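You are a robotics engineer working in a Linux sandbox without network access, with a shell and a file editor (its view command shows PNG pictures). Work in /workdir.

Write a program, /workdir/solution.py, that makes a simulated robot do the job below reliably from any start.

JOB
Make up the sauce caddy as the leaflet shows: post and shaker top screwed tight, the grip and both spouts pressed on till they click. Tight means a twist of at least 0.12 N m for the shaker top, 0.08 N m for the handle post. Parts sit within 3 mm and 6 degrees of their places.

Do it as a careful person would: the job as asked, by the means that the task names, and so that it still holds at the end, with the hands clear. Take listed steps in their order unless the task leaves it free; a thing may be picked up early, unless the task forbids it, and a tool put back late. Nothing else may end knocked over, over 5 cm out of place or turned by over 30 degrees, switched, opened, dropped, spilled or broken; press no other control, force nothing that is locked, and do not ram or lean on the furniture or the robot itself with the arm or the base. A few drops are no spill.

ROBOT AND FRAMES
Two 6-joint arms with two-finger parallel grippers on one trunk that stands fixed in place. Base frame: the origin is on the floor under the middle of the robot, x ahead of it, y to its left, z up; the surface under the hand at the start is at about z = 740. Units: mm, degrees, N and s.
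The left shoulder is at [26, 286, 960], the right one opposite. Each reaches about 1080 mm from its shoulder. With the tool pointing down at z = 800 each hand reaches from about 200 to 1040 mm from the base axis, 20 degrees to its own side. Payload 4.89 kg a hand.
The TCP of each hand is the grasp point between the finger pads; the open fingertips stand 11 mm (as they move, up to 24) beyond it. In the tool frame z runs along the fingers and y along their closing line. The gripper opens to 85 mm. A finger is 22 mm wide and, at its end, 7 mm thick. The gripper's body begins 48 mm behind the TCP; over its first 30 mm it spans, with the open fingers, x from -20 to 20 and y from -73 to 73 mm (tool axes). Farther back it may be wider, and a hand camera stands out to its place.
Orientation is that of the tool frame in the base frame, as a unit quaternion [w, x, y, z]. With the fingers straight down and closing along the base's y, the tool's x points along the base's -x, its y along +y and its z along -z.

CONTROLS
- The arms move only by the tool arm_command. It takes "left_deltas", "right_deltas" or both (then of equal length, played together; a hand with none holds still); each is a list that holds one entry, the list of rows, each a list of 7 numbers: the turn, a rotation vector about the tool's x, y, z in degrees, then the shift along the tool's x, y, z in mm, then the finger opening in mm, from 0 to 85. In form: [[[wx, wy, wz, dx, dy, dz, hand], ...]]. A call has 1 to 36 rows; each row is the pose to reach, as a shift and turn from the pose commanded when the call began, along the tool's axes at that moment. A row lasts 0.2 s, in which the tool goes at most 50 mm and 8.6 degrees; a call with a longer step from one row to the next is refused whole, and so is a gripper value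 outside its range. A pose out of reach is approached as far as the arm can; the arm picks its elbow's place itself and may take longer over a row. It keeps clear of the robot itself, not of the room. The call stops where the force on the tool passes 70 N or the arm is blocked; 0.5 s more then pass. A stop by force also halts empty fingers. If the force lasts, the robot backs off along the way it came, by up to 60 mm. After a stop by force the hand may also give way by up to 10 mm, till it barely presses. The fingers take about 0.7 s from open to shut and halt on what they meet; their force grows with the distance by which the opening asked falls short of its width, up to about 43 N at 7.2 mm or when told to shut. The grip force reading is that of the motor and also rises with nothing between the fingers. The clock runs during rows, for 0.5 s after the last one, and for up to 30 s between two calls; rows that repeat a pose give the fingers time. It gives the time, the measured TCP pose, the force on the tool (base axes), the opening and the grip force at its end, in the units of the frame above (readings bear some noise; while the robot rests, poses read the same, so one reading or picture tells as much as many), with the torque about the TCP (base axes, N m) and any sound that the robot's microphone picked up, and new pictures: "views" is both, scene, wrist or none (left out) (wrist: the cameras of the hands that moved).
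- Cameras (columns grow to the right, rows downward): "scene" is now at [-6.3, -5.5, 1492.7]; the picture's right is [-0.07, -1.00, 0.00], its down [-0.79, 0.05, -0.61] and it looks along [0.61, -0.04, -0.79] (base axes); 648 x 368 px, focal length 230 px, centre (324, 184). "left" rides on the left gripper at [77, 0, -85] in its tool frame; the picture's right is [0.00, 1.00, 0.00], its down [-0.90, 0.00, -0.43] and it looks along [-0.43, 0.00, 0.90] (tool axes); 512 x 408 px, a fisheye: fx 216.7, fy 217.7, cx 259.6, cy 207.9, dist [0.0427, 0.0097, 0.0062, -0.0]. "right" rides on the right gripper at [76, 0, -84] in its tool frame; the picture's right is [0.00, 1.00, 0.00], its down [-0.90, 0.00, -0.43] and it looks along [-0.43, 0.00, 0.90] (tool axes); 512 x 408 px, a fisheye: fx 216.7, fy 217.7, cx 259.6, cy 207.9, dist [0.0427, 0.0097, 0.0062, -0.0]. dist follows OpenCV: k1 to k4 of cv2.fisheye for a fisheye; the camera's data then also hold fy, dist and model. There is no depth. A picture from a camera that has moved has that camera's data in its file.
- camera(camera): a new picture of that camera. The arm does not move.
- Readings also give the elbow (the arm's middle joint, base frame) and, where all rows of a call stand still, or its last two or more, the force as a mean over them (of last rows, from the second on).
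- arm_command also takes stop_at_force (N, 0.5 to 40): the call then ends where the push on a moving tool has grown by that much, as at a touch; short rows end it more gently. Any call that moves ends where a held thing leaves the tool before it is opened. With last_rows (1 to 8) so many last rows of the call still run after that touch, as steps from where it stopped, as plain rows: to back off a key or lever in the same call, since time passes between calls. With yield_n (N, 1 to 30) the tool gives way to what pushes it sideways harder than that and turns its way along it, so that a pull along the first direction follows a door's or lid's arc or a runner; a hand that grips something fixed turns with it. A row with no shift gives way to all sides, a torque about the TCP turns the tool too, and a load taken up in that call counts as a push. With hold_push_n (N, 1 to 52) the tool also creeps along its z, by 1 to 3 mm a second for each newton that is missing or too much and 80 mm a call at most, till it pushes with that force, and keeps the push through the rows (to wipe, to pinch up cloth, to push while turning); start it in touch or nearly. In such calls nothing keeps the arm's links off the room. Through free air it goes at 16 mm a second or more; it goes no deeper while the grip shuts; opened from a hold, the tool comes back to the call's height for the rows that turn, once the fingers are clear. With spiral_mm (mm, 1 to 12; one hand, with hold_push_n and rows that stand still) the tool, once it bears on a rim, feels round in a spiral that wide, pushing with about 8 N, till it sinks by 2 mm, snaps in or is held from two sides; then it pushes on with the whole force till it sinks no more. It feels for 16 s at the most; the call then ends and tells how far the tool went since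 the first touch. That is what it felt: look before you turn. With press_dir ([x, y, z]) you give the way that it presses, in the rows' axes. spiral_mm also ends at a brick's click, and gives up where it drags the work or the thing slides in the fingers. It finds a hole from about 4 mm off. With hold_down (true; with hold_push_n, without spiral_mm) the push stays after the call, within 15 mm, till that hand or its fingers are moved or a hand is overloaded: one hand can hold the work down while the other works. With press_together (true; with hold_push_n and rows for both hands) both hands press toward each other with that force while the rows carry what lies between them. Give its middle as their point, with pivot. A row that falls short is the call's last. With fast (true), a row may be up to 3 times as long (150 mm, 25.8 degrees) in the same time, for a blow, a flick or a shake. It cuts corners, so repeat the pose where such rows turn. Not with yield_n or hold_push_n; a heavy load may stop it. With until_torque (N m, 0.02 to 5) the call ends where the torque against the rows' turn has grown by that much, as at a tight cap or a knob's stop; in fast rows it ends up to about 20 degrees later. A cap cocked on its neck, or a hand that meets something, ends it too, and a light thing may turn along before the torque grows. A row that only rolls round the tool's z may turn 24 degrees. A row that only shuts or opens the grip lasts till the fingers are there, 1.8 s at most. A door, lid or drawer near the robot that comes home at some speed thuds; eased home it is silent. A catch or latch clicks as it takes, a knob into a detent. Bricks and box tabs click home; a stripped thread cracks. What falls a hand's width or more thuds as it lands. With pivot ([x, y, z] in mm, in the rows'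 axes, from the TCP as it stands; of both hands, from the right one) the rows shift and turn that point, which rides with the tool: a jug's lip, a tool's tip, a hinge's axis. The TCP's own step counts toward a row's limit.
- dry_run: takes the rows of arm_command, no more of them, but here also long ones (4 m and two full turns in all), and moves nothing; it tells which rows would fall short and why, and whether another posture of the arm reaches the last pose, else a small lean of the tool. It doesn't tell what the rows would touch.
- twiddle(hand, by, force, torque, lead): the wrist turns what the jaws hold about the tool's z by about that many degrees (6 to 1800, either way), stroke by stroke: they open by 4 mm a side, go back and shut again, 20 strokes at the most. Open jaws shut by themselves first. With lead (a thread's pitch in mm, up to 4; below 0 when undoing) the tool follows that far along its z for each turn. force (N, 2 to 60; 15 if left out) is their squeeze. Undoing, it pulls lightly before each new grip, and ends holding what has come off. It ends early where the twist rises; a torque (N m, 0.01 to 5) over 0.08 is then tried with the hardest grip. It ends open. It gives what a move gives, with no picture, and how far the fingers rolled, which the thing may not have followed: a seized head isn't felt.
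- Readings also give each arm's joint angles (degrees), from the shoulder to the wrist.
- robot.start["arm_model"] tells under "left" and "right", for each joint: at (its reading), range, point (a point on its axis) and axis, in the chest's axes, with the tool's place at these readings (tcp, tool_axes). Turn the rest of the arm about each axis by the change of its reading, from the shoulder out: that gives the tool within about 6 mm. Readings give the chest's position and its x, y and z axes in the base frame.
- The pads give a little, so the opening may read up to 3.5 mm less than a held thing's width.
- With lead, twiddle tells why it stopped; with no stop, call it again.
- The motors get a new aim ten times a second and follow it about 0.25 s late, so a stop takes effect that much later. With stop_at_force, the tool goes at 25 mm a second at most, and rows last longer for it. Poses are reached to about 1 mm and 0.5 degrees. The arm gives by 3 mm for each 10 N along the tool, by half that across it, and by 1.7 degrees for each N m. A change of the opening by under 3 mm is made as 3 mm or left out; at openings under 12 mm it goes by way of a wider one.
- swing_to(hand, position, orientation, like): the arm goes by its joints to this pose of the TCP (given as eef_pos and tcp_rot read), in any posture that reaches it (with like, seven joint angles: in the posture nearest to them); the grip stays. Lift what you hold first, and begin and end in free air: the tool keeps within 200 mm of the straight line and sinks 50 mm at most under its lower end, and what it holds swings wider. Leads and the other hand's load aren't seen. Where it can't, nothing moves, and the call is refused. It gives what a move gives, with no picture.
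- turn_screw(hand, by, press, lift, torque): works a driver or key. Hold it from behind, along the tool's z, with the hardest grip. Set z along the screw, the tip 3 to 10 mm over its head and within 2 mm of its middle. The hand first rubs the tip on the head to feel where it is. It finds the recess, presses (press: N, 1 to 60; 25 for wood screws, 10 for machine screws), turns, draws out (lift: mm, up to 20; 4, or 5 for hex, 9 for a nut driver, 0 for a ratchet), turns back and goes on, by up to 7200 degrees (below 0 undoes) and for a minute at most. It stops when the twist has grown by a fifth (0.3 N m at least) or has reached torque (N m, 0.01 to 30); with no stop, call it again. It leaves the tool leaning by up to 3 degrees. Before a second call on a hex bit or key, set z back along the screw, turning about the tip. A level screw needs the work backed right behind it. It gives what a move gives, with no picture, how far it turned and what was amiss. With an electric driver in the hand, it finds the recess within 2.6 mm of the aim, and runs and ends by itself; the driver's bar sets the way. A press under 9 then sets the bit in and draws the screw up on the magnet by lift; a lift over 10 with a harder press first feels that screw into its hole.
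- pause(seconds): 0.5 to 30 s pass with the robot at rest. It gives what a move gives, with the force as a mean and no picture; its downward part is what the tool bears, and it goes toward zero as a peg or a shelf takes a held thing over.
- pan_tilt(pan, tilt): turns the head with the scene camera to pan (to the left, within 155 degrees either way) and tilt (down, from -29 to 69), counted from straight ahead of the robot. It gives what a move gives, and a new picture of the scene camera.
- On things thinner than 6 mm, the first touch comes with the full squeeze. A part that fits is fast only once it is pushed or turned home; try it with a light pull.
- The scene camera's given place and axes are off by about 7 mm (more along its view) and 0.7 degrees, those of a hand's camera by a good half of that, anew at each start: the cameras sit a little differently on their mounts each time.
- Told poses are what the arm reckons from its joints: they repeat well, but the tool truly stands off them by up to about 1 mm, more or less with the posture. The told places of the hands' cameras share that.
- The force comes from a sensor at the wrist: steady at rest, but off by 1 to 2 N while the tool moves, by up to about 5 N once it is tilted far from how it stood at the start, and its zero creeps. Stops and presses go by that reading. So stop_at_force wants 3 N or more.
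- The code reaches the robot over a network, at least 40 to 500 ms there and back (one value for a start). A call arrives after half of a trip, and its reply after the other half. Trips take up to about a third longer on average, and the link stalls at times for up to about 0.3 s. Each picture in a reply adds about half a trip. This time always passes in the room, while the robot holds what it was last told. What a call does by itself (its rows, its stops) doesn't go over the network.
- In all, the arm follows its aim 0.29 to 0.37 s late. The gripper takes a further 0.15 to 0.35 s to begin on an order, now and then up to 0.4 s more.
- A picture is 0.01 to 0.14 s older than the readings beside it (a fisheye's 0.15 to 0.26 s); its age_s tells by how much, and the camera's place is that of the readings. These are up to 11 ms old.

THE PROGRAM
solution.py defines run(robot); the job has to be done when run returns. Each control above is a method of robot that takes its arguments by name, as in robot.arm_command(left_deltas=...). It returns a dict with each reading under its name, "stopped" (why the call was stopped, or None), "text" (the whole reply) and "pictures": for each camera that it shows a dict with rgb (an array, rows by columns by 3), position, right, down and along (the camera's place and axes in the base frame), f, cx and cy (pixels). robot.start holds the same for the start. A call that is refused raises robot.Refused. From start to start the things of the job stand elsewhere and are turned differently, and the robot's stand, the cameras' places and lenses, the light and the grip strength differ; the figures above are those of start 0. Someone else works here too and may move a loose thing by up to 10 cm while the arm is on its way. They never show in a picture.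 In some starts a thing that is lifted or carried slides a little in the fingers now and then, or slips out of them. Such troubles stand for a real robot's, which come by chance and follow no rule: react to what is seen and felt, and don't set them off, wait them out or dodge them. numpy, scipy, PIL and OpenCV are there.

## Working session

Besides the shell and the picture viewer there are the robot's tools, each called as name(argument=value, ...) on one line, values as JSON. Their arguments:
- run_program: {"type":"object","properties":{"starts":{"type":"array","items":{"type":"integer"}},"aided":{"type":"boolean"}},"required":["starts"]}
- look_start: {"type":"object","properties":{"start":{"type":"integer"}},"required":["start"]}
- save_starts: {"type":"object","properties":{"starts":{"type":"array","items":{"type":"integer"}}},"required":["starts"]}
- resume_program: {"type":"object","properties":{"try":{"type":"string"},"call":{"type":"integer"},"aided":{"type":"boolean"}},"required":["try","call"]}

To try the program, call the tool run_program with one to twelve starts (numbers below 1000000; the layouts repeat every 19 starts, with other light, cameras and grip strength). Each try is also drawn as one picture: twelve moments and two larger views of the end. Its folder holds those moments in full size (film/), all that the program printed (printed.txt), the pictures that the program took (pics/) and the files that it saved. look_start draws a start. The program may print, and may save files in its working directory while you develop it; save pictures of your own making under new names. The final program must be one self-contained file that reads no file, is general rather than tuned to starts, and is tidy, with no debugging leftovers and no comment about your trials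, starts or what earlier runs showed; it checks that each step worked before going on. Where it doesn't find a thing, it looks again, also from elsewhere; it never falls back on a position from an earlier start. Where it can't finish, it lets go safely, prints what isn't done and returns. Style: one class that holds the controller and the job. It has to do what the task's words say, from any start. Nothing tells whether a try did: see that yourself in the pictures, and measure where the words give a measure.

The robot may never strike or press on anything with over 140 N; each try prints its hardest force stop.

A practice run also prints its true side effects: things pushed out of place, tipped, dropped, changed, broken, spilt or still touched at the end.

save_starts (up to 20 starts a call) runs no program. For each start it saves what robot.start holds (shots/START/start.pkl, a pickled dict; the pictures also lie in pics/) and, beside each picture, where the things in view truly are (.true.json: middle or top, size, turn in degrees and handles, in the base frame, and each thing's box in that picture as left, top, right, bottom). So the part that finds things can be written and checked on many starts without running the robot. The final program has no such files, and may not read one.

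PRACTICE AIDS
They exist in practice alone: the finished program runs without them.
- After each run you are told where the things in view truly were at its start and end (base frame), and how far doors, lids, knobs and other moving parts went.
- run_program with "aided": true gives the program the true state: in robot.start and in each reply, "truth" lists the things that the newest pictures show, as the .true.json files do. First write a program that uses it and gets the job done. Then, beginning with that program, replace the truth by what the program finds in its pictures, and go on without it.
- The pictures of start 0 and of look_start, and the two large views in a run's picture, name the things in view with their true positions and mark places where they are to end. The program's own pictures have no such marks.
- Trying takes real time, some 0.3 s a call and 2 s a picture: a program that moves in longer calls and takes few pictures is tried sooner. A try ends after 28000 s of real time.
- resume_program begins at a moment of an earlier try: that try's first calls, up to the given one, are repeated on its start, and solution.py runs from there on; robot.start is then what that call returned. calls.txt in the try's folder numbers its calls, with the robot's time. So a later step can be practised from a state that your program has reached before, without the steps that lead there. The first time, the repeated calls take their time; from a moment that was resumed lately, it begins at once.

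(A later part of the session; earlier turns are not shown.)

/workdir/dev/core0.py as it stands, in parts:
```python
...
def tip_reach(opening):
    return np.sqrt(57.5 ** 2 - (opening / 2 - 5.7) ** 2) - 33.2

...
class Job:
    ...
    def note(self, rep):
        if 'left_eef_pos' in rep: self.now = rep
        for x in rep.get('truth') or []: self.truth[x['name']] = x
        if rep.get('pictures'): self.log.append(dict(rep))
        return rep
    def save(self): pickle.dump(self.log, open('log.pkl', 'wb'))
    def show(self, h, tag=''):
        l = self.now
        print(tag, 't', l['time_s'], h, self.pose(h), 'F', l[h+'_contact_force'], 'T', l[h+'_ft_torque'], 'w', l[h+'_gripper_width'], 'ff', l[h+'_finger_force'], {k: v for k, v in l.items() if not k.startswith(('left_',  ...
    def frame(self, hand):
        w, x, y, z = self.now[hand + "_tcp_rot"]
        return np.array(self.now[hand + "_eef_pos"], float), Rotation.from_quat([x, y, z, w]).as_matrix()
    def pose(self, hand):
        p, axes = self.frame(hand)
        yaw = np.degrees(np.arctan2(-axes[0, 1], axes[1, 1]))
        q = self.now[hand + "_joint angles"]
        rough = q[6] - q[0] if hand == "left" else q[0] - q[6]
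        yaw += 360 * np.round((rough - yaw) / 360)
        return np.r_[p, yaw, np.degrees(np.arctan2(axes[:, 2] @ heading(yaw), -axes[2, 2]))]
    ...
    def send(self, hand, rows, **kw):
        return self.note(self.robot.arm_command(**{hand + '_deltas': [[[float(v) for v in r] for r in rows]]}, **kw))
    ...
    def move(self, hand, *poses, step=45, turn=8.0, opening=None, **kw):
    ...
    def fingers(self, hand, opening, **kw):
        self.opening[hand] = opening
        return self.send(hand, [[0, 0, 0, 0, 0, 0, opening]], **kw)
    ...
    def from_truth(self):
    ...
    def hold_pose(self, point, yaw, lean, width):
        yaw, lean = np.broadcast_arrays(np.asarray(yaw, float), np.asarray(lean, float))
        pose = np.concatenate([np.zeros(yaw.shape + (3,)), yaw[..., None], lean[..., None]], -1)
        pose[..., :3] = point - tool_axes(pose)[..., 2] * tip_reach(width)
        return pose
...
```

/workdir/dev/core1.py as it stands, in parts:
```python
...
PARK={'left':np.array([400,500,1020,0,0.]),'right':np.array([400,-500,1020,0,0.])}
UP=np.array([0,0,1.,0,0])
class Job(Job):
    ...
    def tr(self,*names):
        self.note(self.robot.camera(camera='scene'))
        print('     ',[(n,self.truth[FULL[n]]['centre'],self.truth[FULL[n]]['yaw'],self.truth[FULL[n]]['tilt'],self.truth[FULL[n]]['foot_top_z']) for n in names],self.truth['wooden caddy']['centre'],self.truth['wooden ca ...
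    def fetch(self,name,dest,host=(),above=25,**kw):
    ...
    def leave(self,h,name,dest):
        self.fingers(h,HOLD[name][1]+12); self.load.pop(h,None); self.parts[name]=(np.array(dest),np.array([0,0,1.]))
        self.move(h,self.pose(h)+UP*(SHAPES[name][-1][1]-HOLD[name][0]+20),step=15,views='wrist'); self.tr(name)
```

```bash
cd /workdir && cat > dev/e10.py <<'EOF'
def run(robot):
    j=Job(robot); h='left'; j.opening[h]=0
    j.note(robot.camera(camera='scene'))
    def turn(by,op,step=8,lift=0,still=0,**kw):
        p,R=j.frame(h); down=R.T@[0,0,-1]; n=max(1,int(np.ceil(abs(by)/step)))
        rows=[[*(down*by*(i+1)/n),*(-down*lift),op] for i in range(n)]
        rows+=rows[-1:]*still
        if 'hold_push_n' in kw: kw['press_dir']=[float(v) for v in down]
        return j.send(h,rows,pivot=[0,0,float(tip_reach(35))],**kw)
    def rep(tag):
        l=j.now; p,R=j.frame(h); F=np.array(l[h+'_contact_force']); T=np.array(l[h+'_ft_torque']); arm=R[:,2]*tip_reach(35)/1000
        j.note(robot.camera(camera='scene')); t=j.truth['shaker top']; s=j.truth['pepper shaker']
        print(tag,'yaw %.1f z %.1f lean %.1f'%(j.pose(h)[3],p[2],j.pose(h)[4]),F,'Tz %.3f about axis %.3f'%(T[2],(T-np.cross(arm,F))[2]),'top',t['yaw'],t['foot_top_z'][0],'shaker',s['yaw'],'rel',t['yaw']-s['yaw'],l.get('heard',''),l['stopped'] or '')
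    rep('start')
    for f,n in ((10,12),(15,4),(20,4),(25,4),(30,3)):
        for k in range(n):
            turn(4,0,step=2,hold_push_n=f); rep('push %d'%f)
    for k in range(8):
        turn(-2,0,step=1,hold_push_n=25); rep('back')
    j.save()
EOF
cat dev/core0.py dev/core1.py dev/e10.py > solution.py
```

```text
(no output)
```

resume_program(try="runs/015_start0", call=235, aided=true)

```text
start 0: the program ran to its end; ended at 443 s after 72 calls; force stops 0; side effects: sc pepper is still touched; sc pepper top is still touched; picture: runs/016_start0/film.png
truly, at the start (base frame, mm): wooden caddy middle [530.0, -11.0, 761.0], turned -90.0 degrees; soy bottle middle [740.0, -281.0, 794.0], turned -55.0 degrees; vinegar bottle middle [633.0, -261.0, 799.0], turned 88.0 degrees; chilli pot middle [384.0, 34.0, 766.0], turned -115.0 degrees; pepper shaker middle [565.0, 235.0, 776.0], turned 20.0 degrees; toothpick holder middle [425.0, 200.0, 776.0], turned 49.0 degrees; chilli pot lid middle [457.0, -292.0, 754.0], turned -19.0 degrees; handle post middle [566.0, -269.0, 751.0], turned 98.0 degrees; handle grip middle [390.0, -135.0, 753.0], turned -117.0 degrees; red spout middle [408.0, -205.0, 756.0], turned 28.0 degrees; yellow spout middle [342.0, -40.0, 756.0], turned -79.0 degrees; shaker top middle [495.0, 226.0, 749.0], turned -170.0 degrees; caddy leaflet middle [712.0, 62.0, 883.0], turned -88.0 degrees; clay lid middle [545.0, -463.0, 754.0], turned -90.0 degrees; tea strainer middle [545.0, -550.0, 765.0], turned -90.0 degrees; clay cup middle [545.0, -636.0, 765.0], turned -90.0 degrees
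truly, at the end (base frame, mm): wooden caddy middle [531.0, -11.0, 761.0], turned -90.0 degrees; soy bottle middle [561.0, 57.0, 804.0], turned -86.0 degrees; vinegar bottle middle [561.0, -79.0, 809.0], turned 43.0 degrees; chilli pot middle [500.0, 57.0, 776.0], turned -145.0 degrees; pepper shaker middle [502.0, -12.0, 786.0], turned -68.0 degrees; toothpick holder middle [500.0, -79.0, 786.0], turned 79.0 degrees; chilli pot lid middle [457.0, -292.0, 754.0], turned -19.0 degrees; handle post middle [561.0, -11.0, 843.0], turned -53.0 degrees; handle grip middle [561.0, -11.0, 918.0], turned -117.0 degrees; red spout middle [561.0, 57.0, 865.0], turned -18.0 degrees; yellow spout middle [561.0, -79.0, 875.0], turned -142.0 degrees; shaker top middle [502.0, -12.0, 823.0], turned -37.0 degrees; caddy leaflet middle [712.0, 62.0, 883.0], turned -88.0 degrees; tea strainer middle [545.0, -550.0, 765.0], turned -90.0 degrees; tea tray middle [360.0, -605.0, 747.0], turned 0.0 degrees; clay lid middle [545.0, -463.0, 754.0], turned -90.0 degrees
8.0 rel 48.0  
push 15 yaw 0.2 z 832.2 lean 23.7 [-1.8 -0.5 15. ] Tz 0.140 about axis 0.144 top -4.0 814.0 shaker -51.0 rel 47.0  
push 15 yaw -3.7 z 832.1 lean 23.7 [-2.1 -0.9 14.3] Tz 0.130 about axis 0.139 top -8.0 814.0 shaker -53.0 rel 45.0  
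push 20 yaw -7.5 z 832.0 lean 23.9 [ 0.8 -1.3 18.4] Tz 0.160 about axis 0.171 top -12.0 814.0 shaker -55.0 rel 43.0  
push 20 yaw -11.3 z 831.9 lean 24.0 [ 0.4  0.2 18. ] Tz 0.150 about axis 0.147 top -16.0 814.0 shaker -58.0 rel 42.0  
push 20 yaw -15.5 z 832.0 lean 24.0 [-0.4 -0.5 19. ] Tz 0.180 about axis 0.185 top -20.0 814.0 shaker -60.0 rel 40.0  
push 20 yaw -19.5 z 832.0 lean 24.0 [-0.1 -0.7 18.7] Tz 0.220 about axis 0.227 top -24.0 814.0 shaker -61.0 rel 37.0  
push 25 yaw -23.4 z 832.0 lean 24.1 [-2.   0.  25.1] Tz 0.220 about axis 0.227 top -28.0 814.0 shaker -62.0 rel 34.0  
push 25 yaw -27.4 z 831.8 lean 24.1 [-1.3 -0.1 23.3] Tz 0.280 about axis 0.286 top -32.0 814.0 shaker -65.0 rel 33.0  
push 25 yaw -31.4 z 831.8 lean 23.9 [-2.1  0.2 25.3] Tz 0.260 about axis 0.269 top -36.0 814.0 shaker -68.0 rel 32.0  
push 25 yaw -35.6 z 831.9 lean 24.1 [-1.7 -0.8 25. ] Tz 0.230 about axis 0.245 top -40.0 814.0 shaker -72.0 rel 32.0  
push 30 yaw -39.5 z 831.7 lean 24.2 [-3.2 -0.5 29.4] Tz 0.290 about axis 0.313 top -44.0 814.0 shaker -76.0 rel 32.0  
push 30 yaw -43.6 z 831.6 lean 24.4 [-2.7 -0.3 29. ] Tz 0.260 about axis 0.280 top -48.0 814.0 shaker -79.0 rel 31.0  
push 30 yaw -47.5 z 831.5 lean 24.2 [-4.   0.1 29.6] Tz 0.330 about axis 0.357 top -52.0 814.0 shaker -83.0 rel 31.0  
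back yaw -46.4 z 831.5 lean 24.4 [-2.6 -1.2 25.1] Tz -0.120 about axis -0.094 top -51.0 814.0 shaker -82.0 rel 31.0  
back yaw -44.7 z 831.5 lean 24.3 [-1.7 -0.6 24.9] Tz -0.170 about axis -0.155 top -49.0 814.0 shaker -80.0 rel 31.0  
back yaw -42.5 z 831.5 lean 24.3 [-2.  -0.3 25.4] Tz -0.110 about axis -0.095 top -47.0 814.0 shaker -78.0 rel 31.0  
back yaw -40.3 z 831.5 lean 24.2 [-2.2 -0.8 25.2] Tz -0.140 about axis -0.121 top -45.0 814.0 shaker -76.0 rel 31.0  
back yaw -38.5 z 831.5 lean 24.2 [-1.7 -1.3 25.1] Tz -0.140 about axis -0.120 top -43.0 814.0 shaker -74.0 rel 31.0  
back yaw -36.3 z 831.5 lean 24.3 [-1.4  0.5 25.3] Tz -0.160 about axis -0.156 top -41.0 814.0 shaker -72.0 rel 31.0  
back yaw -34.3 z 831.4 lean 24.3 [-0.8 -0.2 25.4] Tz -0.100 about axis -0.094 top -39.0 814.0 shaker -70.0 rel 31.0  
back yaw -32.6 z 831.4 lean 24.2 [-1.1 -0.6 24.8] Tz -0.140 about axis -0.130 top -37.0 814.0 shaker -68.0 rel 31.0
```

```bash
cd /workdir && cat runs/016_start0/printed.txt | cut -c1-230
```

```text
start yaw 60.0 z 833.3 lean 23.3 [0.2 0.1 0.7] Tz 0.010 about axis 0.011 top 56.0 815.0 shaker -34.0 rel 90.0  
push 10 yaw 56.3 z 832.9 lean 23.5 [ 2.1 -0.6  9.2] Tz 0.060 about axis 0.079 top 52.0 815.0 shaker -35.0 rel 87.0  
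push 10 yaw 52.1 z 832.7 lean 23.7 [ 0.6 -0.2  9.1] Tz 0.030 about axis 0.036 top 48.0 815.0 shaker -35.0 rel 83.0  
push 10 yaw 48.3 z 832.6 lean 23.7 [ 1.1 -0.2  9.2] Tz 0.040 about axis 0.049 top 44.0 815.0 shaker -35.0 rel 79.0  
push 10 yaw 44.1 z 832.7 lean 23.7 [1.3 0.  8.2] Tz 0.040 about axis 0.049 top 40.0 814.0 shaker -36.0 rel 76.0  
push 10 yaw 40.1 z 832.6 lean 23.7 [ 1.7 -0.6  8.5] Tz 0.040 about axis 0.055 top 36.0 814.0 shaker -36.0 rel 72.0  
push 10 yaw 36.2 z 832.5 lean 23.6 [-0.6  0.  10.7] Tz 0.070 about axis 0.067 top 32.0 814.0 shaker -36.0 rel 68.0  
push 10 yaw 32.4 z 832.4 lean 23.6 [ 1.9 -1.2  8.5] Tz 0.070 about axis 0.089 top 28.0 814.0 shaker -37.0 rel 65.0  
push 10 yaw 28.2 z 832.4 lean 23.6 [-0.4 -1.7  7.4] Tz 0.050 about axis 0.062 top 24.0 814.0 shaker -37.0 rel 61.0  
push 10 yaw 24.1 z 832.2 lean 23.6 [-0.9 -0.8  8.7] Tz 0.060 about axis 0.063 top 20.0 814.0 shaker -38.0 rel 58.0  
push 10 yaw 20.2 z 832.3 lean 23.8 [ 1.  -1.1  7.9] Tz 0.020 about axis 0.033 top 16.0 814.0 shaker -41.0 rel 57.0  
push 10 yaw 16.1 z 832.3 lean 23.9 [ 1.3 -0.9 10.5] Tz 0.050 about axis 0.062 top 12.0 814.0 shaker -43.0 rel 55.0  
push 10 yaw 12.1 z 832.3 lean 23.7 [ 0.8 -1.1 10.8] Tz 0.040 about axis 0.052 top 8.0 814.0 shaker -46.0 rel 54.0  
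push 15 yaw 8.2 z 832.1 lean 23.8 [-2.2  0.2 15.1] Tz 0.110 about axis 0.105 top 4.0 814.0 shaker -46.0 rel 50.0  
push 15 yaw 4.3 z 832.3 lean 23.7 [-1.9  1.1 14.8] Tz 0.120 about axis 0.108 top 0.0 814.0 shaker -48.0 rel 48.0  
push 15 yaw 0.2 z 832.2 lean 23.7 [-1.8 -0.5 15. ] Tz 0.140 about axis 0.144 top -4.0 814.0 shaker -51.0 rel 47.0  
push 15 yaw -3.7 z 832.1 lean 23.7 [-2.1 -0.9 14.3] Tz 0.130 about axis 0.139 top -8.0 814.0 shaker -53.0 rel 45.0  
push 20 yaw -7.5 z 832.0 lean 23.9 [ 0.8 -1.3 18.4] Tz 0.160 about axis 0.171 top -12.0 814.0 shaker -55.0 rel 43.0  
push 20 yaw -11.3 z 831.9 lean 24.0 [ 0.4  0.2 18. ] Tz 0.150 about axis 0.147 top -16.0 814.0 shaker -58.0 rel 42.0  
push 20 yaw -15.5 z 832.0 lean 24.0 [-0.4 -0.5 19. ] Tz 0.180 about axis 0.185 top -20.0 814.0 shaker -60.0 rel 40.0  
push 20 yaw -19.5 z 832.0 lean 24.0 [-0.1 -0.7 18.7] Tz 0.220 about axis 0.227 top -24.0 814.0 shaker -61.0 rel 37.0  
push 25 yaw -23.4 z 832.0 lean 24.1 [-2.   0.  25.1] Tz 0.220 about axis 0.227 top -28.0 814.0 shaker -62.0 rel 34.0  
push 25 yaw -27.4 z 831.8 lean 24.1 [-1.3 -0.1 23.3] Tz 0.280 about axis 0.286 top -32.0 814.0 shaker -65.0 rel 33.0  
push 25 yaw -31.4 z 831.8 lean 23.9 [-2.1  0.2 25.3] Tz 0.260 about axis 0.269 top -36.0 814.0 shaker -68.0 rel 32.0  
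push 25 yaw -35.6 z 831.9 lean 24.1 [-1.7 -0.8 25. ] Tz 0.230 about axis 0.245 top -40.0 814.0 shaker -72.0 rel 32.0  
push 30 yaw -39.5 z 831.7 lean 24.2 [-3.2 -0.5 29.4] Tz 0.290 about axis 0.313 top -44.0 814.0 shaker -76.0 rel 32.0  
push 30 yaw -43.6 z 831.6 lean 24.4 [-2.7 -0.3 29. ] Tz 0.260 about axis 0.280 top -48.0 814.0 shaker -79.0 rel 31.0  
push 30 yaw -47.5 z 831.5 lean 24.2 [-4.   0.1 29.6] Tz 0.330 about axis 0.357 top -52.0 814.0 shaker -83.0 rel 31.0  
back yaw -46.4 z 831.5 lean 24.4 [-2.6 -1.2 25.1] Tz -0.120 about axis -0.094 top -51.0 814.0 shaker -82.0 rel 31.0  
back yaw -44.7 z 831.5 lean 24.3 [-1.7 -0.6 24.9] Tz -0.170 about axis -0.155 top -49.0 814.0 shaker -80.0 rel 31.0  
back yaw -42.5 z 831.5 lean 24.3 [-2.  -0.3 25.4] Tz -0.110 about axis -0.095 top -47.0 814.0 shaker -78.0 rel 31.0  
back yaw -40.3 z 831.5 lean 24.2 [-2.2 -0.8 25.2] Tz -0.140 about axis -0.121 top -45.0 814.0 shaker -76.0 rel 31.0  
back yaw -38.5 z 831.5 lean 24.2 [-1.7 -1.3 25.1] Tz -0.140 about axis -0.120 top -43.0 814.0 shaker -74.0 rel 31.0  
back yaw -36.3 z 831.5 lean 24.3 [-1.4  0.5 25.3] Tz -0.160 about axis -0.156 top -41.0 814.0 shaker -72.0 rel 31.0  
back yaw -34.3 z 831.4 lean 24.3 [-0.8 -0.2 25.4] Tz -0.100 about axis -0.094 top -39.0 814.0 shaker -70.0 rel 31.0  
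back yaw -32.6 z 831.4 lean 24.2 [-1.1 -0.6 24.8] Tz -0.140 about axis -0.130 top -37.0 814.0 shaker -68.0 rel 31.0  
```

```bash
cd /workdir && cat > dev/e11.py <<'EOF'
def run(robot):
    j=Job(robot); h='left'; j.opening[h]=0
    def rep(tag):
        l=j.now; p,R=j.frame(h); F=np.array(l[h+'_contact_force']); T=np.array(l[h+'_ft_torque'])
        j.note(robot.camera(camera='scene')); t=j.truth['handle post']; s=j.truth['wooden caddy']
        print(tag,'yaw %.1f z %.1f'%(j.pose(h)[3],p[2]),F,'Tz %.3f'%T[2],'post',t['yaw'],t['foot_top_z'][0],'caddy',s['yaw'],l.get('heard',''),l['stopped'] or '')
    rep('start')
    j.send(h,[[0,0,20*(i+1),0,0,0,0] for i in range(4)],hold_push_n=6); rep('80')
    for k in range(20):
        j.send(h,[[0,0,2,0,0,0,0],[0,0,4,0,0,0,0]],hold_push_n=6); rep('+4')
    for k in range(14):
        j.send(h,[[0,0,-2,0,0,0,0],[0,0,-4,0,0,0,0]],hold_push_n=6); rep('-4')
EOF
cat dev/core0.py dev/core1.py dev/e11.py > solution.py; tail -12 runs/011_start0/calls.txt
```

```text
70 117.2 s arm_command
71 120.3 s arm_command
72 120.4 s camera
73 122.3 s arm_command
74 124.4 s arm_command
75 125.8 s arm_command
76 128.9 s arm_command
77 128.9 s camera
78 130.5 s pause
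79 130.6 s camera
80 131.9 s arm_command
81 131.9 s camera
```

resume_program(try="runs/011_start0", call=75, aided=true)

```text
start 0: the program ran to its end; ended at 166 s after 71 calls; force stops 0; side effects: sc post is still touched; picture: runs/017_start0/film.png
truly, at the start (base frame, mm): wooden caddy middle [530.0, -11.0, 761.0], turned -90.0 degrees; soy bottle middle [740.0, -281.0, 794.0], turned -55.0 degrees; vinegar bottle middle [633.0, -261.0, 799.0], turned 88.0 degrees; chilli pot middle [384.0, 34.0, 766.0], turned -115.0 degrees; pepper shaker middle [565.0, 235.0, 776.0], turned 20.0 degrees; toothpick holder middle [425.0, 200.0, 776.0], turned 49.0 degrees; chilli pot lid middle [457.0, -292.0, 754.0], turned -19.0 degrees; handle post middle [566.0, -269.0, 751.0], turned 98.0 degrees; handle grip middle [390.0, -135.0, 753.0], turned -117.0 degrees; red spout middle [408.0, -205.0, 756.0], turned 28.0 degrees; yellow spout middle [342.0, -40.0, 756.0], turned -79.0 degrees; shaker top middle [495.0, 226.0, 749.0], turned -170.0 degrees; caddy leaflet middle [712.0, 62.0, 883.0], turned -88.0 degrees; clay lid middle [545.0, -463.0, 754.0], turned -90.0 degrees; tea strainer middle [545.0, -550.0, 765.0], turned -90.0 degrees; clay cup middle [545.0, -636.0, 765.0], turned -90.0 degrees
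truly, at the end (base frame, mm): wooden caddy middle [528.0, -14.0, 761.0], turned -90.0 degrees; soy bottle middle [740.0, -281.0, 794.0], turned -55.0 degrees; vinegar bottle middle [633.0, -261.0, 799.0], turned 88.0 degrees; chilli pot middle [384.0, 34.0, 766.0], turned -115.0 degrees; pepper shaker middle [565.0, 235.0, 776.0], turned 20.0 degrees; toothpick holder middle [425.0, 200.0, 776.0], turned 49.0 degrees; chilli pot lid middle [457.0, -292.0, 754.0], turned -19.0 degrees; handle post middle [558.0, -15.0, 843.0], turned -16.0 degrees; handle grip middle [390.0, -135.0, 753.0], turned -117.0 degrees; red spout middle [408.0, -205.0, 756.0], turned 28.0 degrees; yellow spout middle [342.0, -40.0, 756.0], turned -79.0 degrees; shaker top middle [495.0, 226.0, 749.0], turned -170.0 degrees; caddy leaflet middle [712.0, 62.0, 883.0], turned -88.0 degrees; tea strainer middle [545.0, -550.0, 765.0], turned -90.0 degrees; tea tray middle [360.0, -605.0, 747.0], turned 0.0 degrees; clay lid middle [545.0, -463.0, 754.0], turned -90.0 degrees
0 770.0 caddy -90.0  
+4 yaw -151.8 z 885.2 [-1.1  0.6  4.1] Tz 0.020 post -35.0 770.0 caddy -90.0  
+4 yaw -155.8 z 885.2 [-0.9  0.1  4.4] Tz 0.040 post -39.0 770.0 caddy -90.0  
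+4 yaw -159.6 z 885.2 [-1.3  0.9  6.5] Tz 0.070 post -43.0 770.0 caddy -90.0  
+4 yaw -163.9 z 885.1 [-1.6  0.5  6.6] Tz 0.110 post -47.0 770.0 caddy -90.0  
+4 yaw -167.6 z 885.1 [-1.3  0.4  6.3] Tz 0.120 post -51.0 770.0 caddy -90.0  
+4 yaw -171.7 z 885.1 [-1.2  0.8  6.4] Tz 0.140 post -55.0 770.0 caddy -90.0  
+4 yaw -175.6 z 885.1 [-1.1  0.6  6.5] Tz 0.130 post -58.0 770.0 caddy -90.0  
+4 yaw -179.5 z 885.1 [-1.4  0.3  6.8] Tz 0.170 post -61.0 770.0 caddy -90.0  
+4 yaw -183.7 z 885.0 [-0.4  0.4  6.5] Tz 0.190 post -61.0 770.0 caddy -90.0  
+4 yaw -187.6 z 884.9 [1.4 0.2 5.6] Tz 0.160 post -61.0 770.0 caddy -90.0  
+4 yaw -191.7 z 884.8 [1.5 0.3 6.5] Tz 0.140 post -61.0 770.0 caddy -90.0  
+4 yaw -195.7 z 884.8 [-1.8  1.2  6. ] Tz 0.180 post -61.0 770.0 caddy -90.0  
+4 yaw -199.7 z 884.7 [0.7 0.9 5.8] Tz 0.220 post -61.0 770.0 caddy -90.0  
+4 yaw -203.7 z 884.6 [0.8 0.8 6.3] Tz 0.170 post -61.0 770.0 caddy -90.0  
+4 yaw -204.4 z 884.6 [1.  3.3 5.8] Tz 0.130 post -61.0 770.0 caddy -90.0  
+4 yaw -204.5 z 884.6 [4.3 5.8 6. ] Tz 0.080 post -61.0 770.0 caddy -90.0  
+4 yaw -204.7 z 884.6 [5.  6.6 5.8] Tz -0.040 post -61.0 770.0 caddy -90.0  
+4 yaw -204.8 z 884.7 [5.  6.4 5.3] Tz -0.120 post -62.0 770.0 caddy -91.0  
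-4 yaw -201.8 z 884.7 [4.3 5.7 5.5] Tz -0.110 post -61.0 770.0 caddy -90.0  
-4 yaw -197.8 z 884.7 [4.1 5.8 5.8] Tz -0.150 post -61.0 770.0 caddy -90.0  
-4 yaw -193.9 z 884.7 [3.5 5.9 5.8] Tz -0.140 post -59.0 770.0 caddy -90.0  
-4 yaw -189.8 z 884.7 [2.9 6.5 7.7] Tz -0.160 post -55.0 770.0 caddy -90.0  
-4 yaw -185.8 z 884.7 [3.8 5.9 5.7] Tz -0.130 post -52.0 770.0 caddy -90.0  
-4 yaw -181.5 z 884.7 [4.1 5.7 5.2] Tz -0.120 post -48.0 770.0 caddy -90.0  
-4 yaw -177.7 z 884.7 [3.2 5.7 5.6] Tz -0.110 post -44.0 770.0 caddy -90.0  
-4 yaw -173.7 z 884.7 [3.7 5.7 6.1] Tz -0.070 post -40.0 770.0 caddy -90.0  
-4 yaw -169.7 z 884.5 [3.8 5.6 5.9] Tz -0.050 post -36.0 770.0 caddy -90.0  
-4 yaw -165.4 z 884.5 [0.6 6.5 7.1] Tz -0.020 post -32.0 770.0 caddy -90.0  
-4 yaw -161.8 z 884.5 [1.  5.9 6.2] Tz -0.030 post -28.0 770.0 caddy -90.0  
-4 yaw -157.5 z 884.5 [1.4 6.1 6.6] Tz -0.040 post -24.0 770.0 caddy -90.0  
-4 yaw -153.8 z 884.5 [1.7 5.7 6.1] Tz -0.040 post -20.0 770.0 caddy -90.0  
-4 yaw -149.7 z 884.5 [1.9 6.5 4.7] Tz -0.020 post -16.0 770.0 caddy -90.0
```

```bash
cd /workdir && cat runs/017_start0/printed.txt | cut -c1-230
```

```text
start yaw -59.8 z 885.4 [ 0.  -0.2 -0.1] Tz 0.010 post 57.0 770.0 caddy -90.0  
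80 yaw -140.1 z 885.2 [-0.9  0.9  6.6] Tz 0.020 post -24.0 770.0 caddy -90.0  
+4 yaw -143.7 z 885.2 [-1.2  0.9  6.7] Tz 0.010 post -27.0 770.0 caddy -90.0  
+4 yaw -148.0 z 885.2 [-1.4  0.8  6.7] Tz 0.010 post -32.0 770.0 caddy -90.0  
+4 yaw -151.8 z 885.2 [-1.1  0.6  4.1] Tz 0.020 post -35.0 770.0 caddy -90.0  
+4 yaw -155.8 z 885.2 [-0.9  0.1  4.4] Tz 0.040 post -39.0 770.0 caddy -90.0  
+4 yaw -159.6 z 885.2 [-1.3  0.9  6.5] Tz 0.070 post -43.0 770.0 caddy -90.0  
+4 yaw -163.9 z 885.1 [-1.6  0.5  6.6] Tz 0.110 post -47.0 770.0 caddy -90.0  
+4 yaw -167.6 z 885.1 [-1.3  0.4  6.3] Tz 0.120 post -51.0 770.0 caddy -90.0  
+4 yaw -171.7 z 885.1 [-1.2  0.8  6.4] Tz 0.140 post -55.0 770.0 caddy -90.0  
+4 yaw -175.6 z 885.1 [-1.1  0.6  6.5] Tz 0.130 post -58.0 770.0 caddy -90.0  
+4 yaw -179.5 z 885.1 [-1.4  0.3  6.8] Tz 0.170 post -61.0 770.0 caddy -90.0  
+4 yaw -183.7 z 885.0 [-0.4  0.4  6.5] Tz 0.190 post -61.0 770.0 caddy -90.0  
+4 yaw -187.6 z 884.9 [1.4 0.2 5.6] Tz 0.160 post -61.0 770.0 caddy -90.0  
+4 yaw -191.7 z 884.8 [1.5 0.3 6.5] Tz 0.140 post -61.0 770.0 caddy -90.0  
+4 yaw -195.7 z 884.8 [-1.8  1.2  6. ] Tz 0.180 post -61.0 770.0 caddy -90.0  
+4 yaw -199.7 z 884.7 [0.7 0.9 5.8] Tz 0.220 post -61.0 770.0 caddy -90.0  
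+4 yaw -203.7 z 884.6 [0.8 0.8 6.3] Tz 0.170 post -61.0 770.0 caddy -90.0  
+4 yaw -204.4 z 884.6 [1.  3.3 5.8] Tz 0.130 post -61.0 770.0 caddy -90.0  
+4 yaw -204.5 z 884.6 [4.3 5.8 6. ] Tz 0.080 post -61.0 770.0 caddy -90.0  
+4 yaw -204.7 z 884.6 [5.  6.6 5.8] Tz -0.040 post -61.0 770.0 caddy -90.0  
+4 yaw -204.8 z 884.7 [5.  6.4 5.3] Tz -0.120 post -62.0 770.0 caddy -91.0  
-4 yaw -201.8 z 884.7 [4.3 5.7 5.5] Tz -0.110 post -61.0 770.0 caddy -90.0  
-4 yaw -197.8 z 884.7 [4.1 5.8 5.8] Tz -0.150 post -61.0 770.0 caddy -90.0  
-4 yaw -193.9 z 884.7 [3.5 5.9 5.8] Tz -0.140 post -59.0 770.0 caddy -90.0  
-4 yaw -189.8 z 884.7 [2.9 6.5 7.7] Tz -0.160 post -55.0 770.0 caddy -90.0  
-4 yaw -185.8 z 884.7 [3.8 5.9 5.7] Tz -0.130 post -52.0 770.0 caddy -90.0  
-4 yaw -181.5 z 884.7 [4.1 5.7 5.2] Tz -0.120 post -48.0 770.0 caddy -90.0  
-4 yaw -177.7 z 884.7 [3.2 5.7 5.6] Tz -0.110 post -44.0 770.0 caddy -90.0  
-4 yaw -173.7 z 884.7 [3.7 5.7 6.1] Tz -0.070 post -40.0 770.0 caddy -90.0  
-4 yaw -169.7 z 884.5 [3.8 5.6 5.9] Tz -0.050 post -36.0 770.0 caddy -90.0  
-4 yaw -165.4 z 884.5 [0.6 6.5 7.1] Tz -0.020 post -32.0 770.0 caddy -90.0  
-4 yaw -161.8 z 884.5 [1.  5.9 6.2] Tz -0.030 post -28.0 770.0 caddy -90.0  
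-4 yaw -157.5 z 884.5 [1.4 6.1 6.6] Tz -0.040 post -24.0 770.0 caddy -90.0  
-4 yaw -153.8 z 884.5 [1.7 5.7 6.1] Tz -0.040 post -20.0 770.0 caddy -90.0  
-4 yaw -149.7 z 884.5 [1.9 6.5 4.7] Tz -0.020 post -16.0 770.0 caddy -90.0  
```

```bash
cd /workdir && cat > dev/e10.py <<'EOF'
def run(robot):
    j=Job(robot); h='left'; j.opening[h]=0
    j.note(robot.camera(camera='scene'))
    def turn(by,op,step=8,lift=0,still=0,**kw):
        p,R=j.frame(h); down=R.T@[0,0,-1]; n=max(1,int(np.ceil(abs(by)/step)))
        rows=[[*(down*by*(i+1)/n),*(-down*lift),op] for i in range(n)]
        rows+=rows[-1:]*still
        if 'hold_push_n' in kw: kw['press_dir']=[float(v) for v in down]
        return j.send(h,rows,pivot=[0,0,float(tip_reach(35))],**kw)
    def rep(tag):
        l=j.now; p,R=j.frame(h); F=np.array(l[h+'_contact_force']); T=np.array(l[h+'_ft_torque']); arm=R[:,2]*tip_reach(35)/1000
        j.note(robot.camera(camera='scene')); t=j.truth['shaker top']; s=j.truth['pepper shaker']
        print(tag,'yaw %.1f tip %s lean %.1f'%(j.pose(h)[3],p+arm*1000,j.pose(h)[4]),F,'Tz %.3f axis %.3f'%(T[2],(T-np.cross(arm,F))[2]),'top',t['yaw'],t['foot_top_z'][0],'shaker',s['yaw'],'rel',(t['yaw']-s['yaw'])%360,l.get('heard',''),l['stopped'] or '')
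    rep('start')
    p,R=j.frame(h); c=p+R[:,2]*tip_reach(35)
    def regrip(z):
        f=j.now[h+'_contact_force'][2]
        turn(0,0,lift=0.41*f); j.fingers(h,45)
        j.move(h,*[j.hold_pose(np.r_[c[:2],z],y,20,35) for y in np.arange(j.pose(h)[3]+7.5,60,7.5)],j.hold_pose(np.r_[c[:2],z],60,20,35),turn=8.4)
        j.fingers(h,0)
    for k in range(5):
        turn(120,0,hold_push_n=10); rep('turn')
        regrip(max(c[2]-1.3*(k+1),c[2]-5.5))
    for f in (15,20,25,25):
        turn(0,0,still=5,hold_push_n=f); rep('push %d'%f)
        for k in range(3): turn(16,0,step=4,hold_push_n=f); rep('   turn')
        regrip(c[2]-5.5)
    j.fingers(h,45); j.move(h,j.pose(h)+UP*30); rep('end')
    j.move(h,j.pose(h)+UP*130,PARK[h],views='scene')
    j.from_truth(); j.caddy=np.array([530.7,-11,-89.7])
    dest=j.parts['pot'][0]+[0,0,46]
    h,b=j.fetch('lid',dest,('pot',))
    j.move(h,b-UP*8,step=2,stop_at_force=4); j.show(h,'touch'); print(b); j.tr('lid')
    j.send(h,[[0,0,0,0,0,0,0]]*6,hold_push_n=10); j.show(h,'press'); j.tr('lid')
    j.move(h,j.pose(h)+UP*4)
    j.leave(h,'lid',dest)
    j.move(h,j.pose(h)+UP*130,PARK[h],views='scene')
    j.save()
EOF
cat dev/core0.py dev/core1.py dev/e10.py > solution.py
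```

```text
(no output)
```

resume_program(try="runs/014_start0", call=214, aided=true)

```text
start 0: the program ran to its end; ended at 496 s after 98 calls; force stops 0; side effects: none; picture: runs/018_start0/film.png
truly, at the start (base frame, mm): wooden caddy middle [530.0, -11.0, 761.0], turned -90.0 degrees; soy bottle middle [740.0, -281.0, 794.0], turned -55.0 degrees; vinegar bottle middle [633.0, -261.0, 799.0], turned 88.0 degrees; chilli pot middle [384.0, 34.0, 766.0], turned -115.0 degrees; pepper shaker middle [565.0, 235.0, 776.0], turned 20.0 degrees; toothpick holder middle [425.0, 200.0, 776.0], turned 49.0 degrees; chilli pot lid middle [457.0, -292.0, 754.0], turned -19.0 degrees; handle post middle [566.0, -269.0, 751.0], turned 98.0 degrees; handle grip middle [390.0, -135.0, 753.0], turned -117.0 degrees; red spout middle [408.0, -205.0, 756.0], turned 28.0 degrees; yellow spout middle [342.0, -40.0, 756.0], turned -79.0 degrees; shaker top middle [495.0, 226.0, 749.0], turned -170.0 degrees; caddy leaflet middle [712.0, 62.0, 883.0], turned -88.0 degrees; clay lid middle [545.0, -463.0, 754.0], turned -90.0 degrees; tea strainer middle [545.0, -550.0, 765.0], turned -90.0 degrees; clay cup middle [545.0, -636.0, 765.0], turned -90.0 degrees
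truly, at the end (base frame, mm): wooden caddy middle [531.0, -11.0, 761.0], turned -90.0 degrees; soy bottle middle [561.0, 57.0, 804.0], turned -86.0 degrees; vinegar bottle middle [561.0, -79.0, 809.0], turned 43.0 degrees; chilli pot middle [500.0, 56.0, 776.0], turned -145.0 degrees; pepper shaker middle [501.0, -11.0, 786.0], turned 97.0 degrees; toothpick holder middle [501.0, -79.0, 786.0], turned 79.0 degrees; chilli pot lid middle [500.0, 56.0, 809.0], turned -19.0 degrees; handle post middle [561.0, -11.0, 843.0], turned -53.0 degrees; handle grip middle [561.0, -11.0, 918.0], turned -117.0 degrees; red spout middle [561.0, 57.0, 865.0], turned -18.0 degrees; yellow spout middle [561.0, -79.0, 875.0], turned -142.0 degrees; shaker top middle [501.0, -11.0, 823.0], turned 117.0 degrees; tea strainer middle [545.0, -550.0, 765.0], turned -90.0 degrees; tea tray middle [360.0, -605.0, 747.0], turned 0.0 degrees; clay lid middle [545.0, -463.0, 754.0], turned -90.0 degrees; clay cup middle [545.0, -636.0, 765.0], turned -90.0 degrees
.69] lean 20.5 [-0.7  0.7 19.7] Tz 0.170 axis 0.162 top -140.0 814.0 shaker -166.0 rel 26.0  
   turn yaw 12.6 tip [501.8  -11.02 816.71] lean 20.7 [-0.7  0.5 19. ] Tz 0.150 axis 0.145 top -156.0 814.0 shaker 178.0 rel 26.0  
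push 25 yaw 60.3 tip [501.12 -10.9  815.76] lean 20.4 [-1.6  2.3 22.9] Tz 0.010 axis -0.010 top -156.0 814.0 shaker 178.0 rel 26.0  
   turn yaw 44.4 tip [501.87 -11.21 813.29] lean 20.6 [-3.   1.8 22.8] Tz 0.190 axis 0.163 top -168.0 814.0 shaker 168.0 rel 24.0  
   turn yaw 28.6 tip [501.23 -11.67 812.79] lean 20.5 [-2.3  2.  24. ] Tz 0.180 axis 0.157 top 177.0 814.0 shaker 157.0 rel 20.0  
   turn yaw 12.7 tip [501.6  -11.   812.58] lean 20.5 [-2.2  1.5 23.5] Tz 0.190 axis 0.174 top 161.0 814.0 shaker 141.0 rel 20.0  
push 25 yaw 60.1 tip [501.73 -10.89 817.43] lean 20.8 [-1.4  1.8 23.1] Tz 0.010 axis -0.007 top 161.0 814.0 shaker 141.0 rel 20.0  
   turn yaw 44.3 tip [501.65 -10.69 814.52] lean 20.8 [-1.6  2.8 22.5] Tz 0.260 axis 0.234 top 149.0 814.0 shaker 129.0 rel 20.0  
   turn yaw 28.2 tip [501.72 -11.17 813.12] lean 20.7 [-1.3  1.2 21.2] Tz 0.140 axis 0.126 top 133.0 814.0 shaker 114.0 rel 19.0  
   turn yaw 12.5 tip [501.94 -11.16 812.86] lean 21.0 [-1.4  1.  23.5] Tz 0.170 axis 0.160 top 118.0 814.0 shaker 98.0 rel 20.0  
end yaw 59.9 tip [499.83 -10.38 848.39] lean 19.8 [0.1 0.1 0. ] Tz 0.000 axis 0.000 top 117.0 814.0 shaker 97.0 rel 20.0  
== lid left [ 457.   -292.    780.27    0.      0.  ] [500.    57.   836.27   0.     0.  ] 30.0 21.5032958984375
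shut t 480.2 left [ 457.4  -291.7   779.9     0.11   -0.  ] F [-0.1, 0.0, 0.5] T [-0.01, -0.03, 0.0] w 15.6 ff 42.8 {} 
hover t 483.3 left [500.2   56.5  863.5   -0.46   0.23] F [-0.1, 0.0, 0.2] T [-0.01, -0.01, -0.02] w 15.6 ff 43.5 {} 
      [('lid', [500.0, 56.0, 837.0], -20.0, 1, [823.0, 851.0])] [531.0, -11.0, 761.0] -90.0
touch t 487.3 left [500.5   56.4  835.3    0.11   0.23] F [-0.4, -0.2, 0.5] T [0.03, -0.09, -0.01] w 15.6 ff 42.5 {} stopped in row 16 (left hand): the force on the tool changed by as much as was asked; the commanded pose now l
[500.    57.   836.27   0.     0.  ]
      [('lid', [501.0, 56.0, 809.0], -19.0, 0, [795.0, 823.0])] [531.0, -11.0, 761.0] -90.0
press t 489.2 left [500.7   56.3  835.2    0.11   0.11] F [-2.1, 1.0, 9.6] T [0.06, 0.03, -0.01] w 15.6 ff 42.9 {} 
      [('lid', [501.0, 56.0, 809.0], -19.0, 0, [795.0, 823.0])] [531.0, -11.0, 761.0] -90.0
      [('lid', [500.0, 56.0, 809.0], -19.0, 0, [795.0, 823.0])] [531.0, -11.0, 761.0] -90.0
```

```bash
cd /workdir && cat runs/018_start0/printed.txt | cut -c1-230
```

```text
start yaw 60.1 tip [500.94 -10.7  824.63] lean 20.1 [-0.2  0.3  0.5] Tz 0.000 axis -0.003 top 175.0 819.0 shaker -25.0 rel 200.0  stopped in row 12 (left hand): the force on the tool changed by as much as was asked; the commanded 
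turn yaw -60.0 tip [501.24 -11.1  823.7 ] lean 20.6 [-1.4 -1.6  8.1] Tz 0.060 axis 0.076 top 55.0 817.0 shaker -28.0 rel 83.0  
turn yaw -60.0 tip [501.4  -10.68 821.99] lean 20.5 [-2.   0.7 10.8] Tz 0.050 axis 0.061 top -65.0 816.0 shaker -30.0 rel 325.0  
turn yaw -60.0 tip [501.24 -11.18 821.18] lean 20.4 [-2.  -2.3  9.2] Tz 0.050 axis 0.073 top 175.0 816.0 shaker -33.0 rel 208.0  
turn yaw -60.0 tip [501.55 -10.39 820.33] lean 20.1 [-1.3  1.3 10.8] Tz 0.030 axis 0.034 top 56.0 815.0 shaker -35.0 rel 91.0  
turn yaw -59.8 tip [500.98 -10.74 818.64] lean 20.1 [-2.1  0.5  9.8] Tz 0.120 axis 0.133 top -65.0 814.0 shaker -95.0 rel 30.0  
push 15 yaw 60.1 tip [501.15 -11.24 818.98] lean 20.4 [ 0.1  0.6 14.1] Tz 0.030 axis 0.028 top -65.0 814.0 shaker -96.0 rel 31.0  
   turn yaw 44.5 tip [501.14 -11.26 818.67] lean 20.4 [-2.4  2.8 15.7] Tz 0.120 axis 0.090 top -80.0 814.0 shaker -111.0 rel 31.0  
   turn yaw 28.5 tip [501.28 -11.06 818.51] lean 20.7 [-1.2  1.  14.9] Tz 0.120 axis 0.108 top -96.0 814.0 shaker -124.0 rel 28.0  
   turn yaw 12.5 tip [501.36 -11.24 818.5 ] lean 20.6 [-0.3 -0.1 14.3] Tz 0.130 axis 0.130 top -111.0 814.0 shaker -140.0 rel 29.0  
push 20 yaw 60.2 tip [501.3  -11.14 818.4 ] lean 20.6 [-0.8  1.5 18.6] Tz 0.010 axis -0.002 top -112.0 814.0 shaker -141.0 rel 29.0  
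   turn yaw 44.5 tip [502.04 -11.07 817.3 ] lean 20.6 [-1.7  1.3 19.9] Tz 0.160 axis 0.143 top -125.0 814.0 shaker -154.0 rel 29.0  
   turn yaw 28.6 tip [501.82 -10.82 816.69] lean 20.5 [-0.7  0.7 19.7] Tz 0.170 axis 0.162 top -140.0 814.0 shaker -166.0 rel 26.0  
   turn yaw 12.6 tip [501.8  -11.02 816.71] lean 20.7 [-0.7  0.5 19. ] Tz 0.150 axis 0.145 top -156.0 814.0 shaker 178.0 rel 26.0  
push 25 yaw 60.3 tip [501.12 -10.9  815.76] lean 20.4 [-1.6  2.3 22.9] Tz 0.010 axis -0.010 top -156.0 814.0 shaker 178.0 rel 26.0  
   turn yaw 44.4 tip [501.87 -11.21 813.29] lean 20.6 [-3.   1.8 22.8] Tz 0.190 axis 0.163 top -168.0 814.0 shaker 168.0 rel 24.0  
   turn yaw 28.6 tip [501.23 -11.67 812.79] lean 20.5 [-2.3  2.  24. ] Tz 0.180 axis 0.157 top 177.0 814.0 shaker 157.0 rel 20.0  
   turn yaw 12.7 tip [501.6  -11.   812.58] lean 20.5 [-2.2  1.5 23.5] Tz 0.190 axis 0.174 top 161.0 814.0 shaker 141.0 rel 20.0  
push 25 yaw 60.1 tip [501.73 -10.89 817.43] lean 20.8 [-1.4  1.8 23.1] Tz 0.010 axis -0.007 top 161.0 814.0 shaker 141.0 rel 20.0  
   turn yaw 44.3 tip [501.65 -10.69 814.52] lean 20.8 [-1.6  2.8 22.5] Tz 0.260 axis 0.234 top 149.0 814.0 shaker 129.0 rel 20.0  
   turn yaw 28.2 tip [501.72 -11.17 813.12] lean 20.7 [-1.3  1.2 21.2] Tz 0.140 axis 0.126 top 133.0 814.0 shaker 114.0 rel 19.0  
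   turn yaw 12.5 tip [501.94 -11.16 812.86] lean 21.0 [-1.4  1.  23.5] Tz 0.170 axis 0.160 top 118.0 814.0 shaker 98.0 rel 20.0  
end yaw 59.9 tip [499.83 -10.38 848.39] lean 19.8 [0.1 0.1 0. ] Tz 0.000 axis 0.000 top 117.0 814.0 shaker 97.0 rel 20.0  
== lid left [ 457.   -292.    780.27    0.      0.  ] [500.    57.   836.27   0.     0.  ] 30.0 21.5032958984375
shut t 480.2 left [ 457.4  -291.7   779.9     0.11   -0.  ] F [-0.1, 0.0, 0.5] T [-0.01, -0.03, 0.0] w 15.6 ff 42.8 {} 
hover t 483.3 left [500.2   56.5  863.5   -0.46   0.23] F [-0.1, 0.0, 0.2] T [-0.01, -0.01, -0.02] w 15.6 ff 43.5 {} 
      [('lid', [500.0, 56.0, 837.0], -20.0, 1, [823.0, 851.0])] [531.0, -11.0, 761.0] -90.0
touch t 487.3 left [500.5   56.4  835.3    0.11   0.23] F [-0.4, -0.2, 0.5] T [0.03, -0.09, -0.01] w 15.6 ff 42.5 {} stopped in row 16 (left hand): the force on the tool changed by as much as was asked; the commanded pose now l
[500.    57.   836.27   0.     0.  ]
      [('lid', [501.0, 56.0, 809.0], -19.0, 0, [795.0, 823.0])] [531.0, -11.0, 761.0] -90.0
press t 489.2 left [500.7   56.3  835.2    0.11   0.11] F [-2.1, 1.0, 9.6] T [0.06, 0.03, -0.01] w 15.6 ff 42.9 {} 
      [('lid', [501.0, 56.0, 809.0], -19.0, 0, [795.0, 823.0])] [531.0, -11.0, 761.0] -90.0
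      [('lid', [500.0, 56.0, 809.0], -19.0, 0, [795.0, 823.0])] [531.0, -11.0, 761.0] -90.0
```

View /workdir/runs/018_start0/film.png

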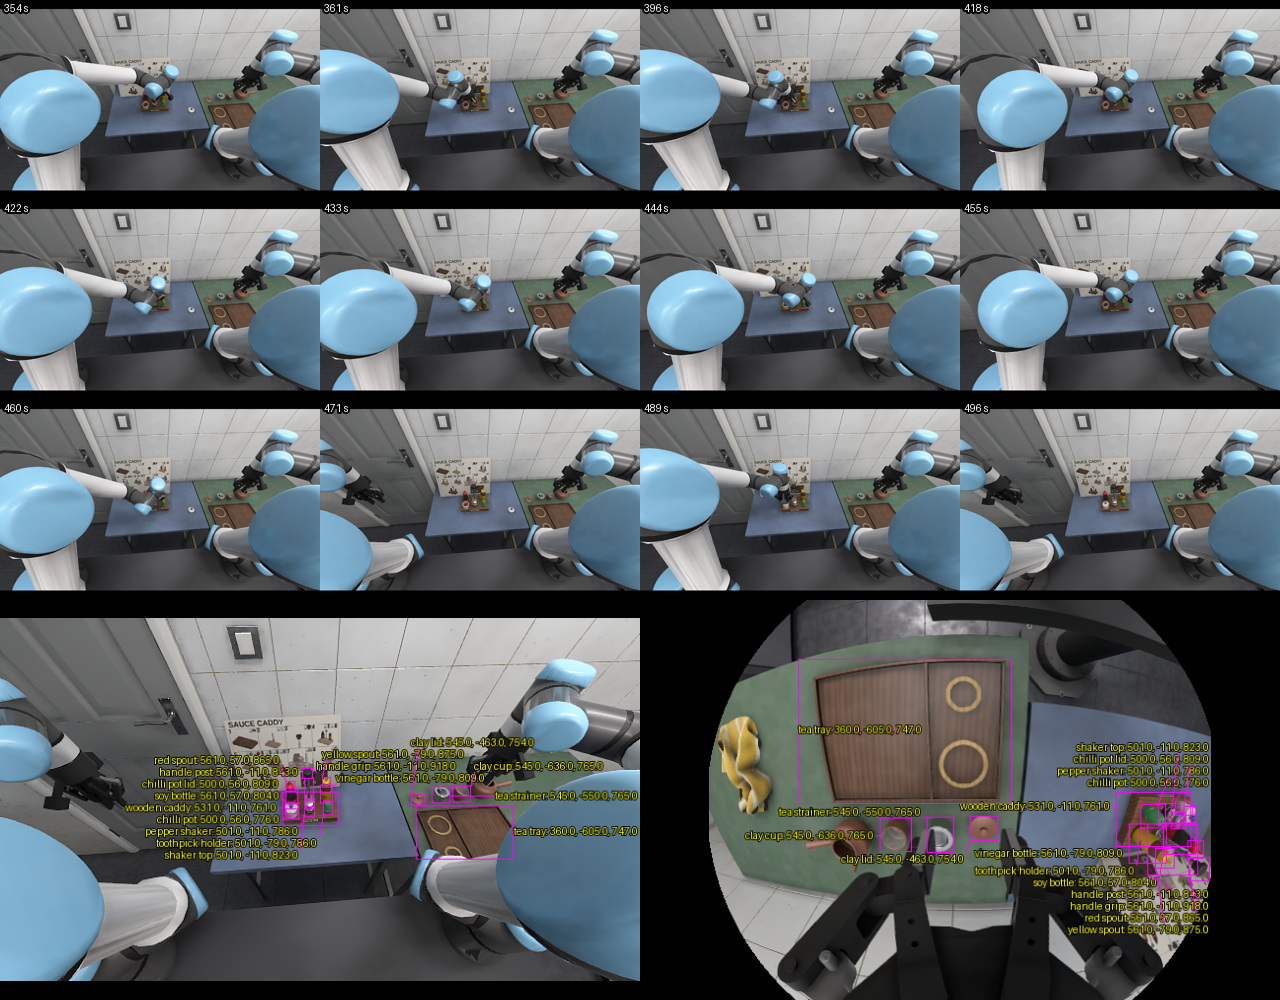

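```bash
cd /workdir && cat > dev/e12.py <<'EOF'
def run(robot):
    j=Job(robot); h='left'; j.opening[h]=45
    j.note(robot.camera(camera='scene'))
    def rep(tag):
        l=j.now; p,R=j.frame(h); F=np.array(l[h+'_contact_force']); T=np.array(l[h+'_ft_torque']); arm=R[:,2]*tip_reach(35)/1000
        j.note(robot.camera(camera='scene')); t=j.truth['shaker top']; s=j.truth['pepper shaker']
        print(tag,'yaw %.1f tip %s w %.1f ff %.0f'%(j.pose(h)[3],p+arm*1000,l[h+'_gripper_width'],l[h+'_finger_force']),F,'Tz %.3f'%(T[2]),'top',t['yaw'],t['tilt'],'shaker',s['yaw'],'rel',(t['yaw']-s['yaw'])%360,l.get('heard',''),(l['stopped'] or '')[:20])
    rep('start')
    c=np.array([501.,-11,813.6])
    j.move(h,j.pose(h)+UP*25)
    j.move(h,j.hold_pose(c+[0,0,30],45,20,35),j.hold_pose(c+[0,0,30],52,0,35),opening=26)
    for f in (25,35,45,45):
        j.move(h,j.hold_pose(c+[0,0,22],52,0,26))
        j.move(h,j.hold_pose(c+[0,0,5],52,0,26),step=2,stop_at_force=4); rep('touch')
        j.send(h,[[0,0,0,0,0,0,26]]*6,hold_push_n=f); rep('push %d'%f)
        for k in range(3): j.send(h,[[0,0,3*i,0,0,0,26] for i in (1,2)],hold_push_n=f); rep('   turn')
        j.send(h,[[0,0,0,0,0,-0.41*f,26]])
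EOF
cat dev/core0.py dev/core1.py dev/e12.py > solution.py; sed -n 240,248p runs/018_start0/calls.txt
```

```text
240 404.3 s arm_command
241 408.0 s arm_command
242 408.1 s camera
243 408.9 s arm_command
244 410.0 s arm_command
245 413.9 s arm_command
246 415.7 s arm_command
247 417.6 s arm_command
248 417.6 s camera
```

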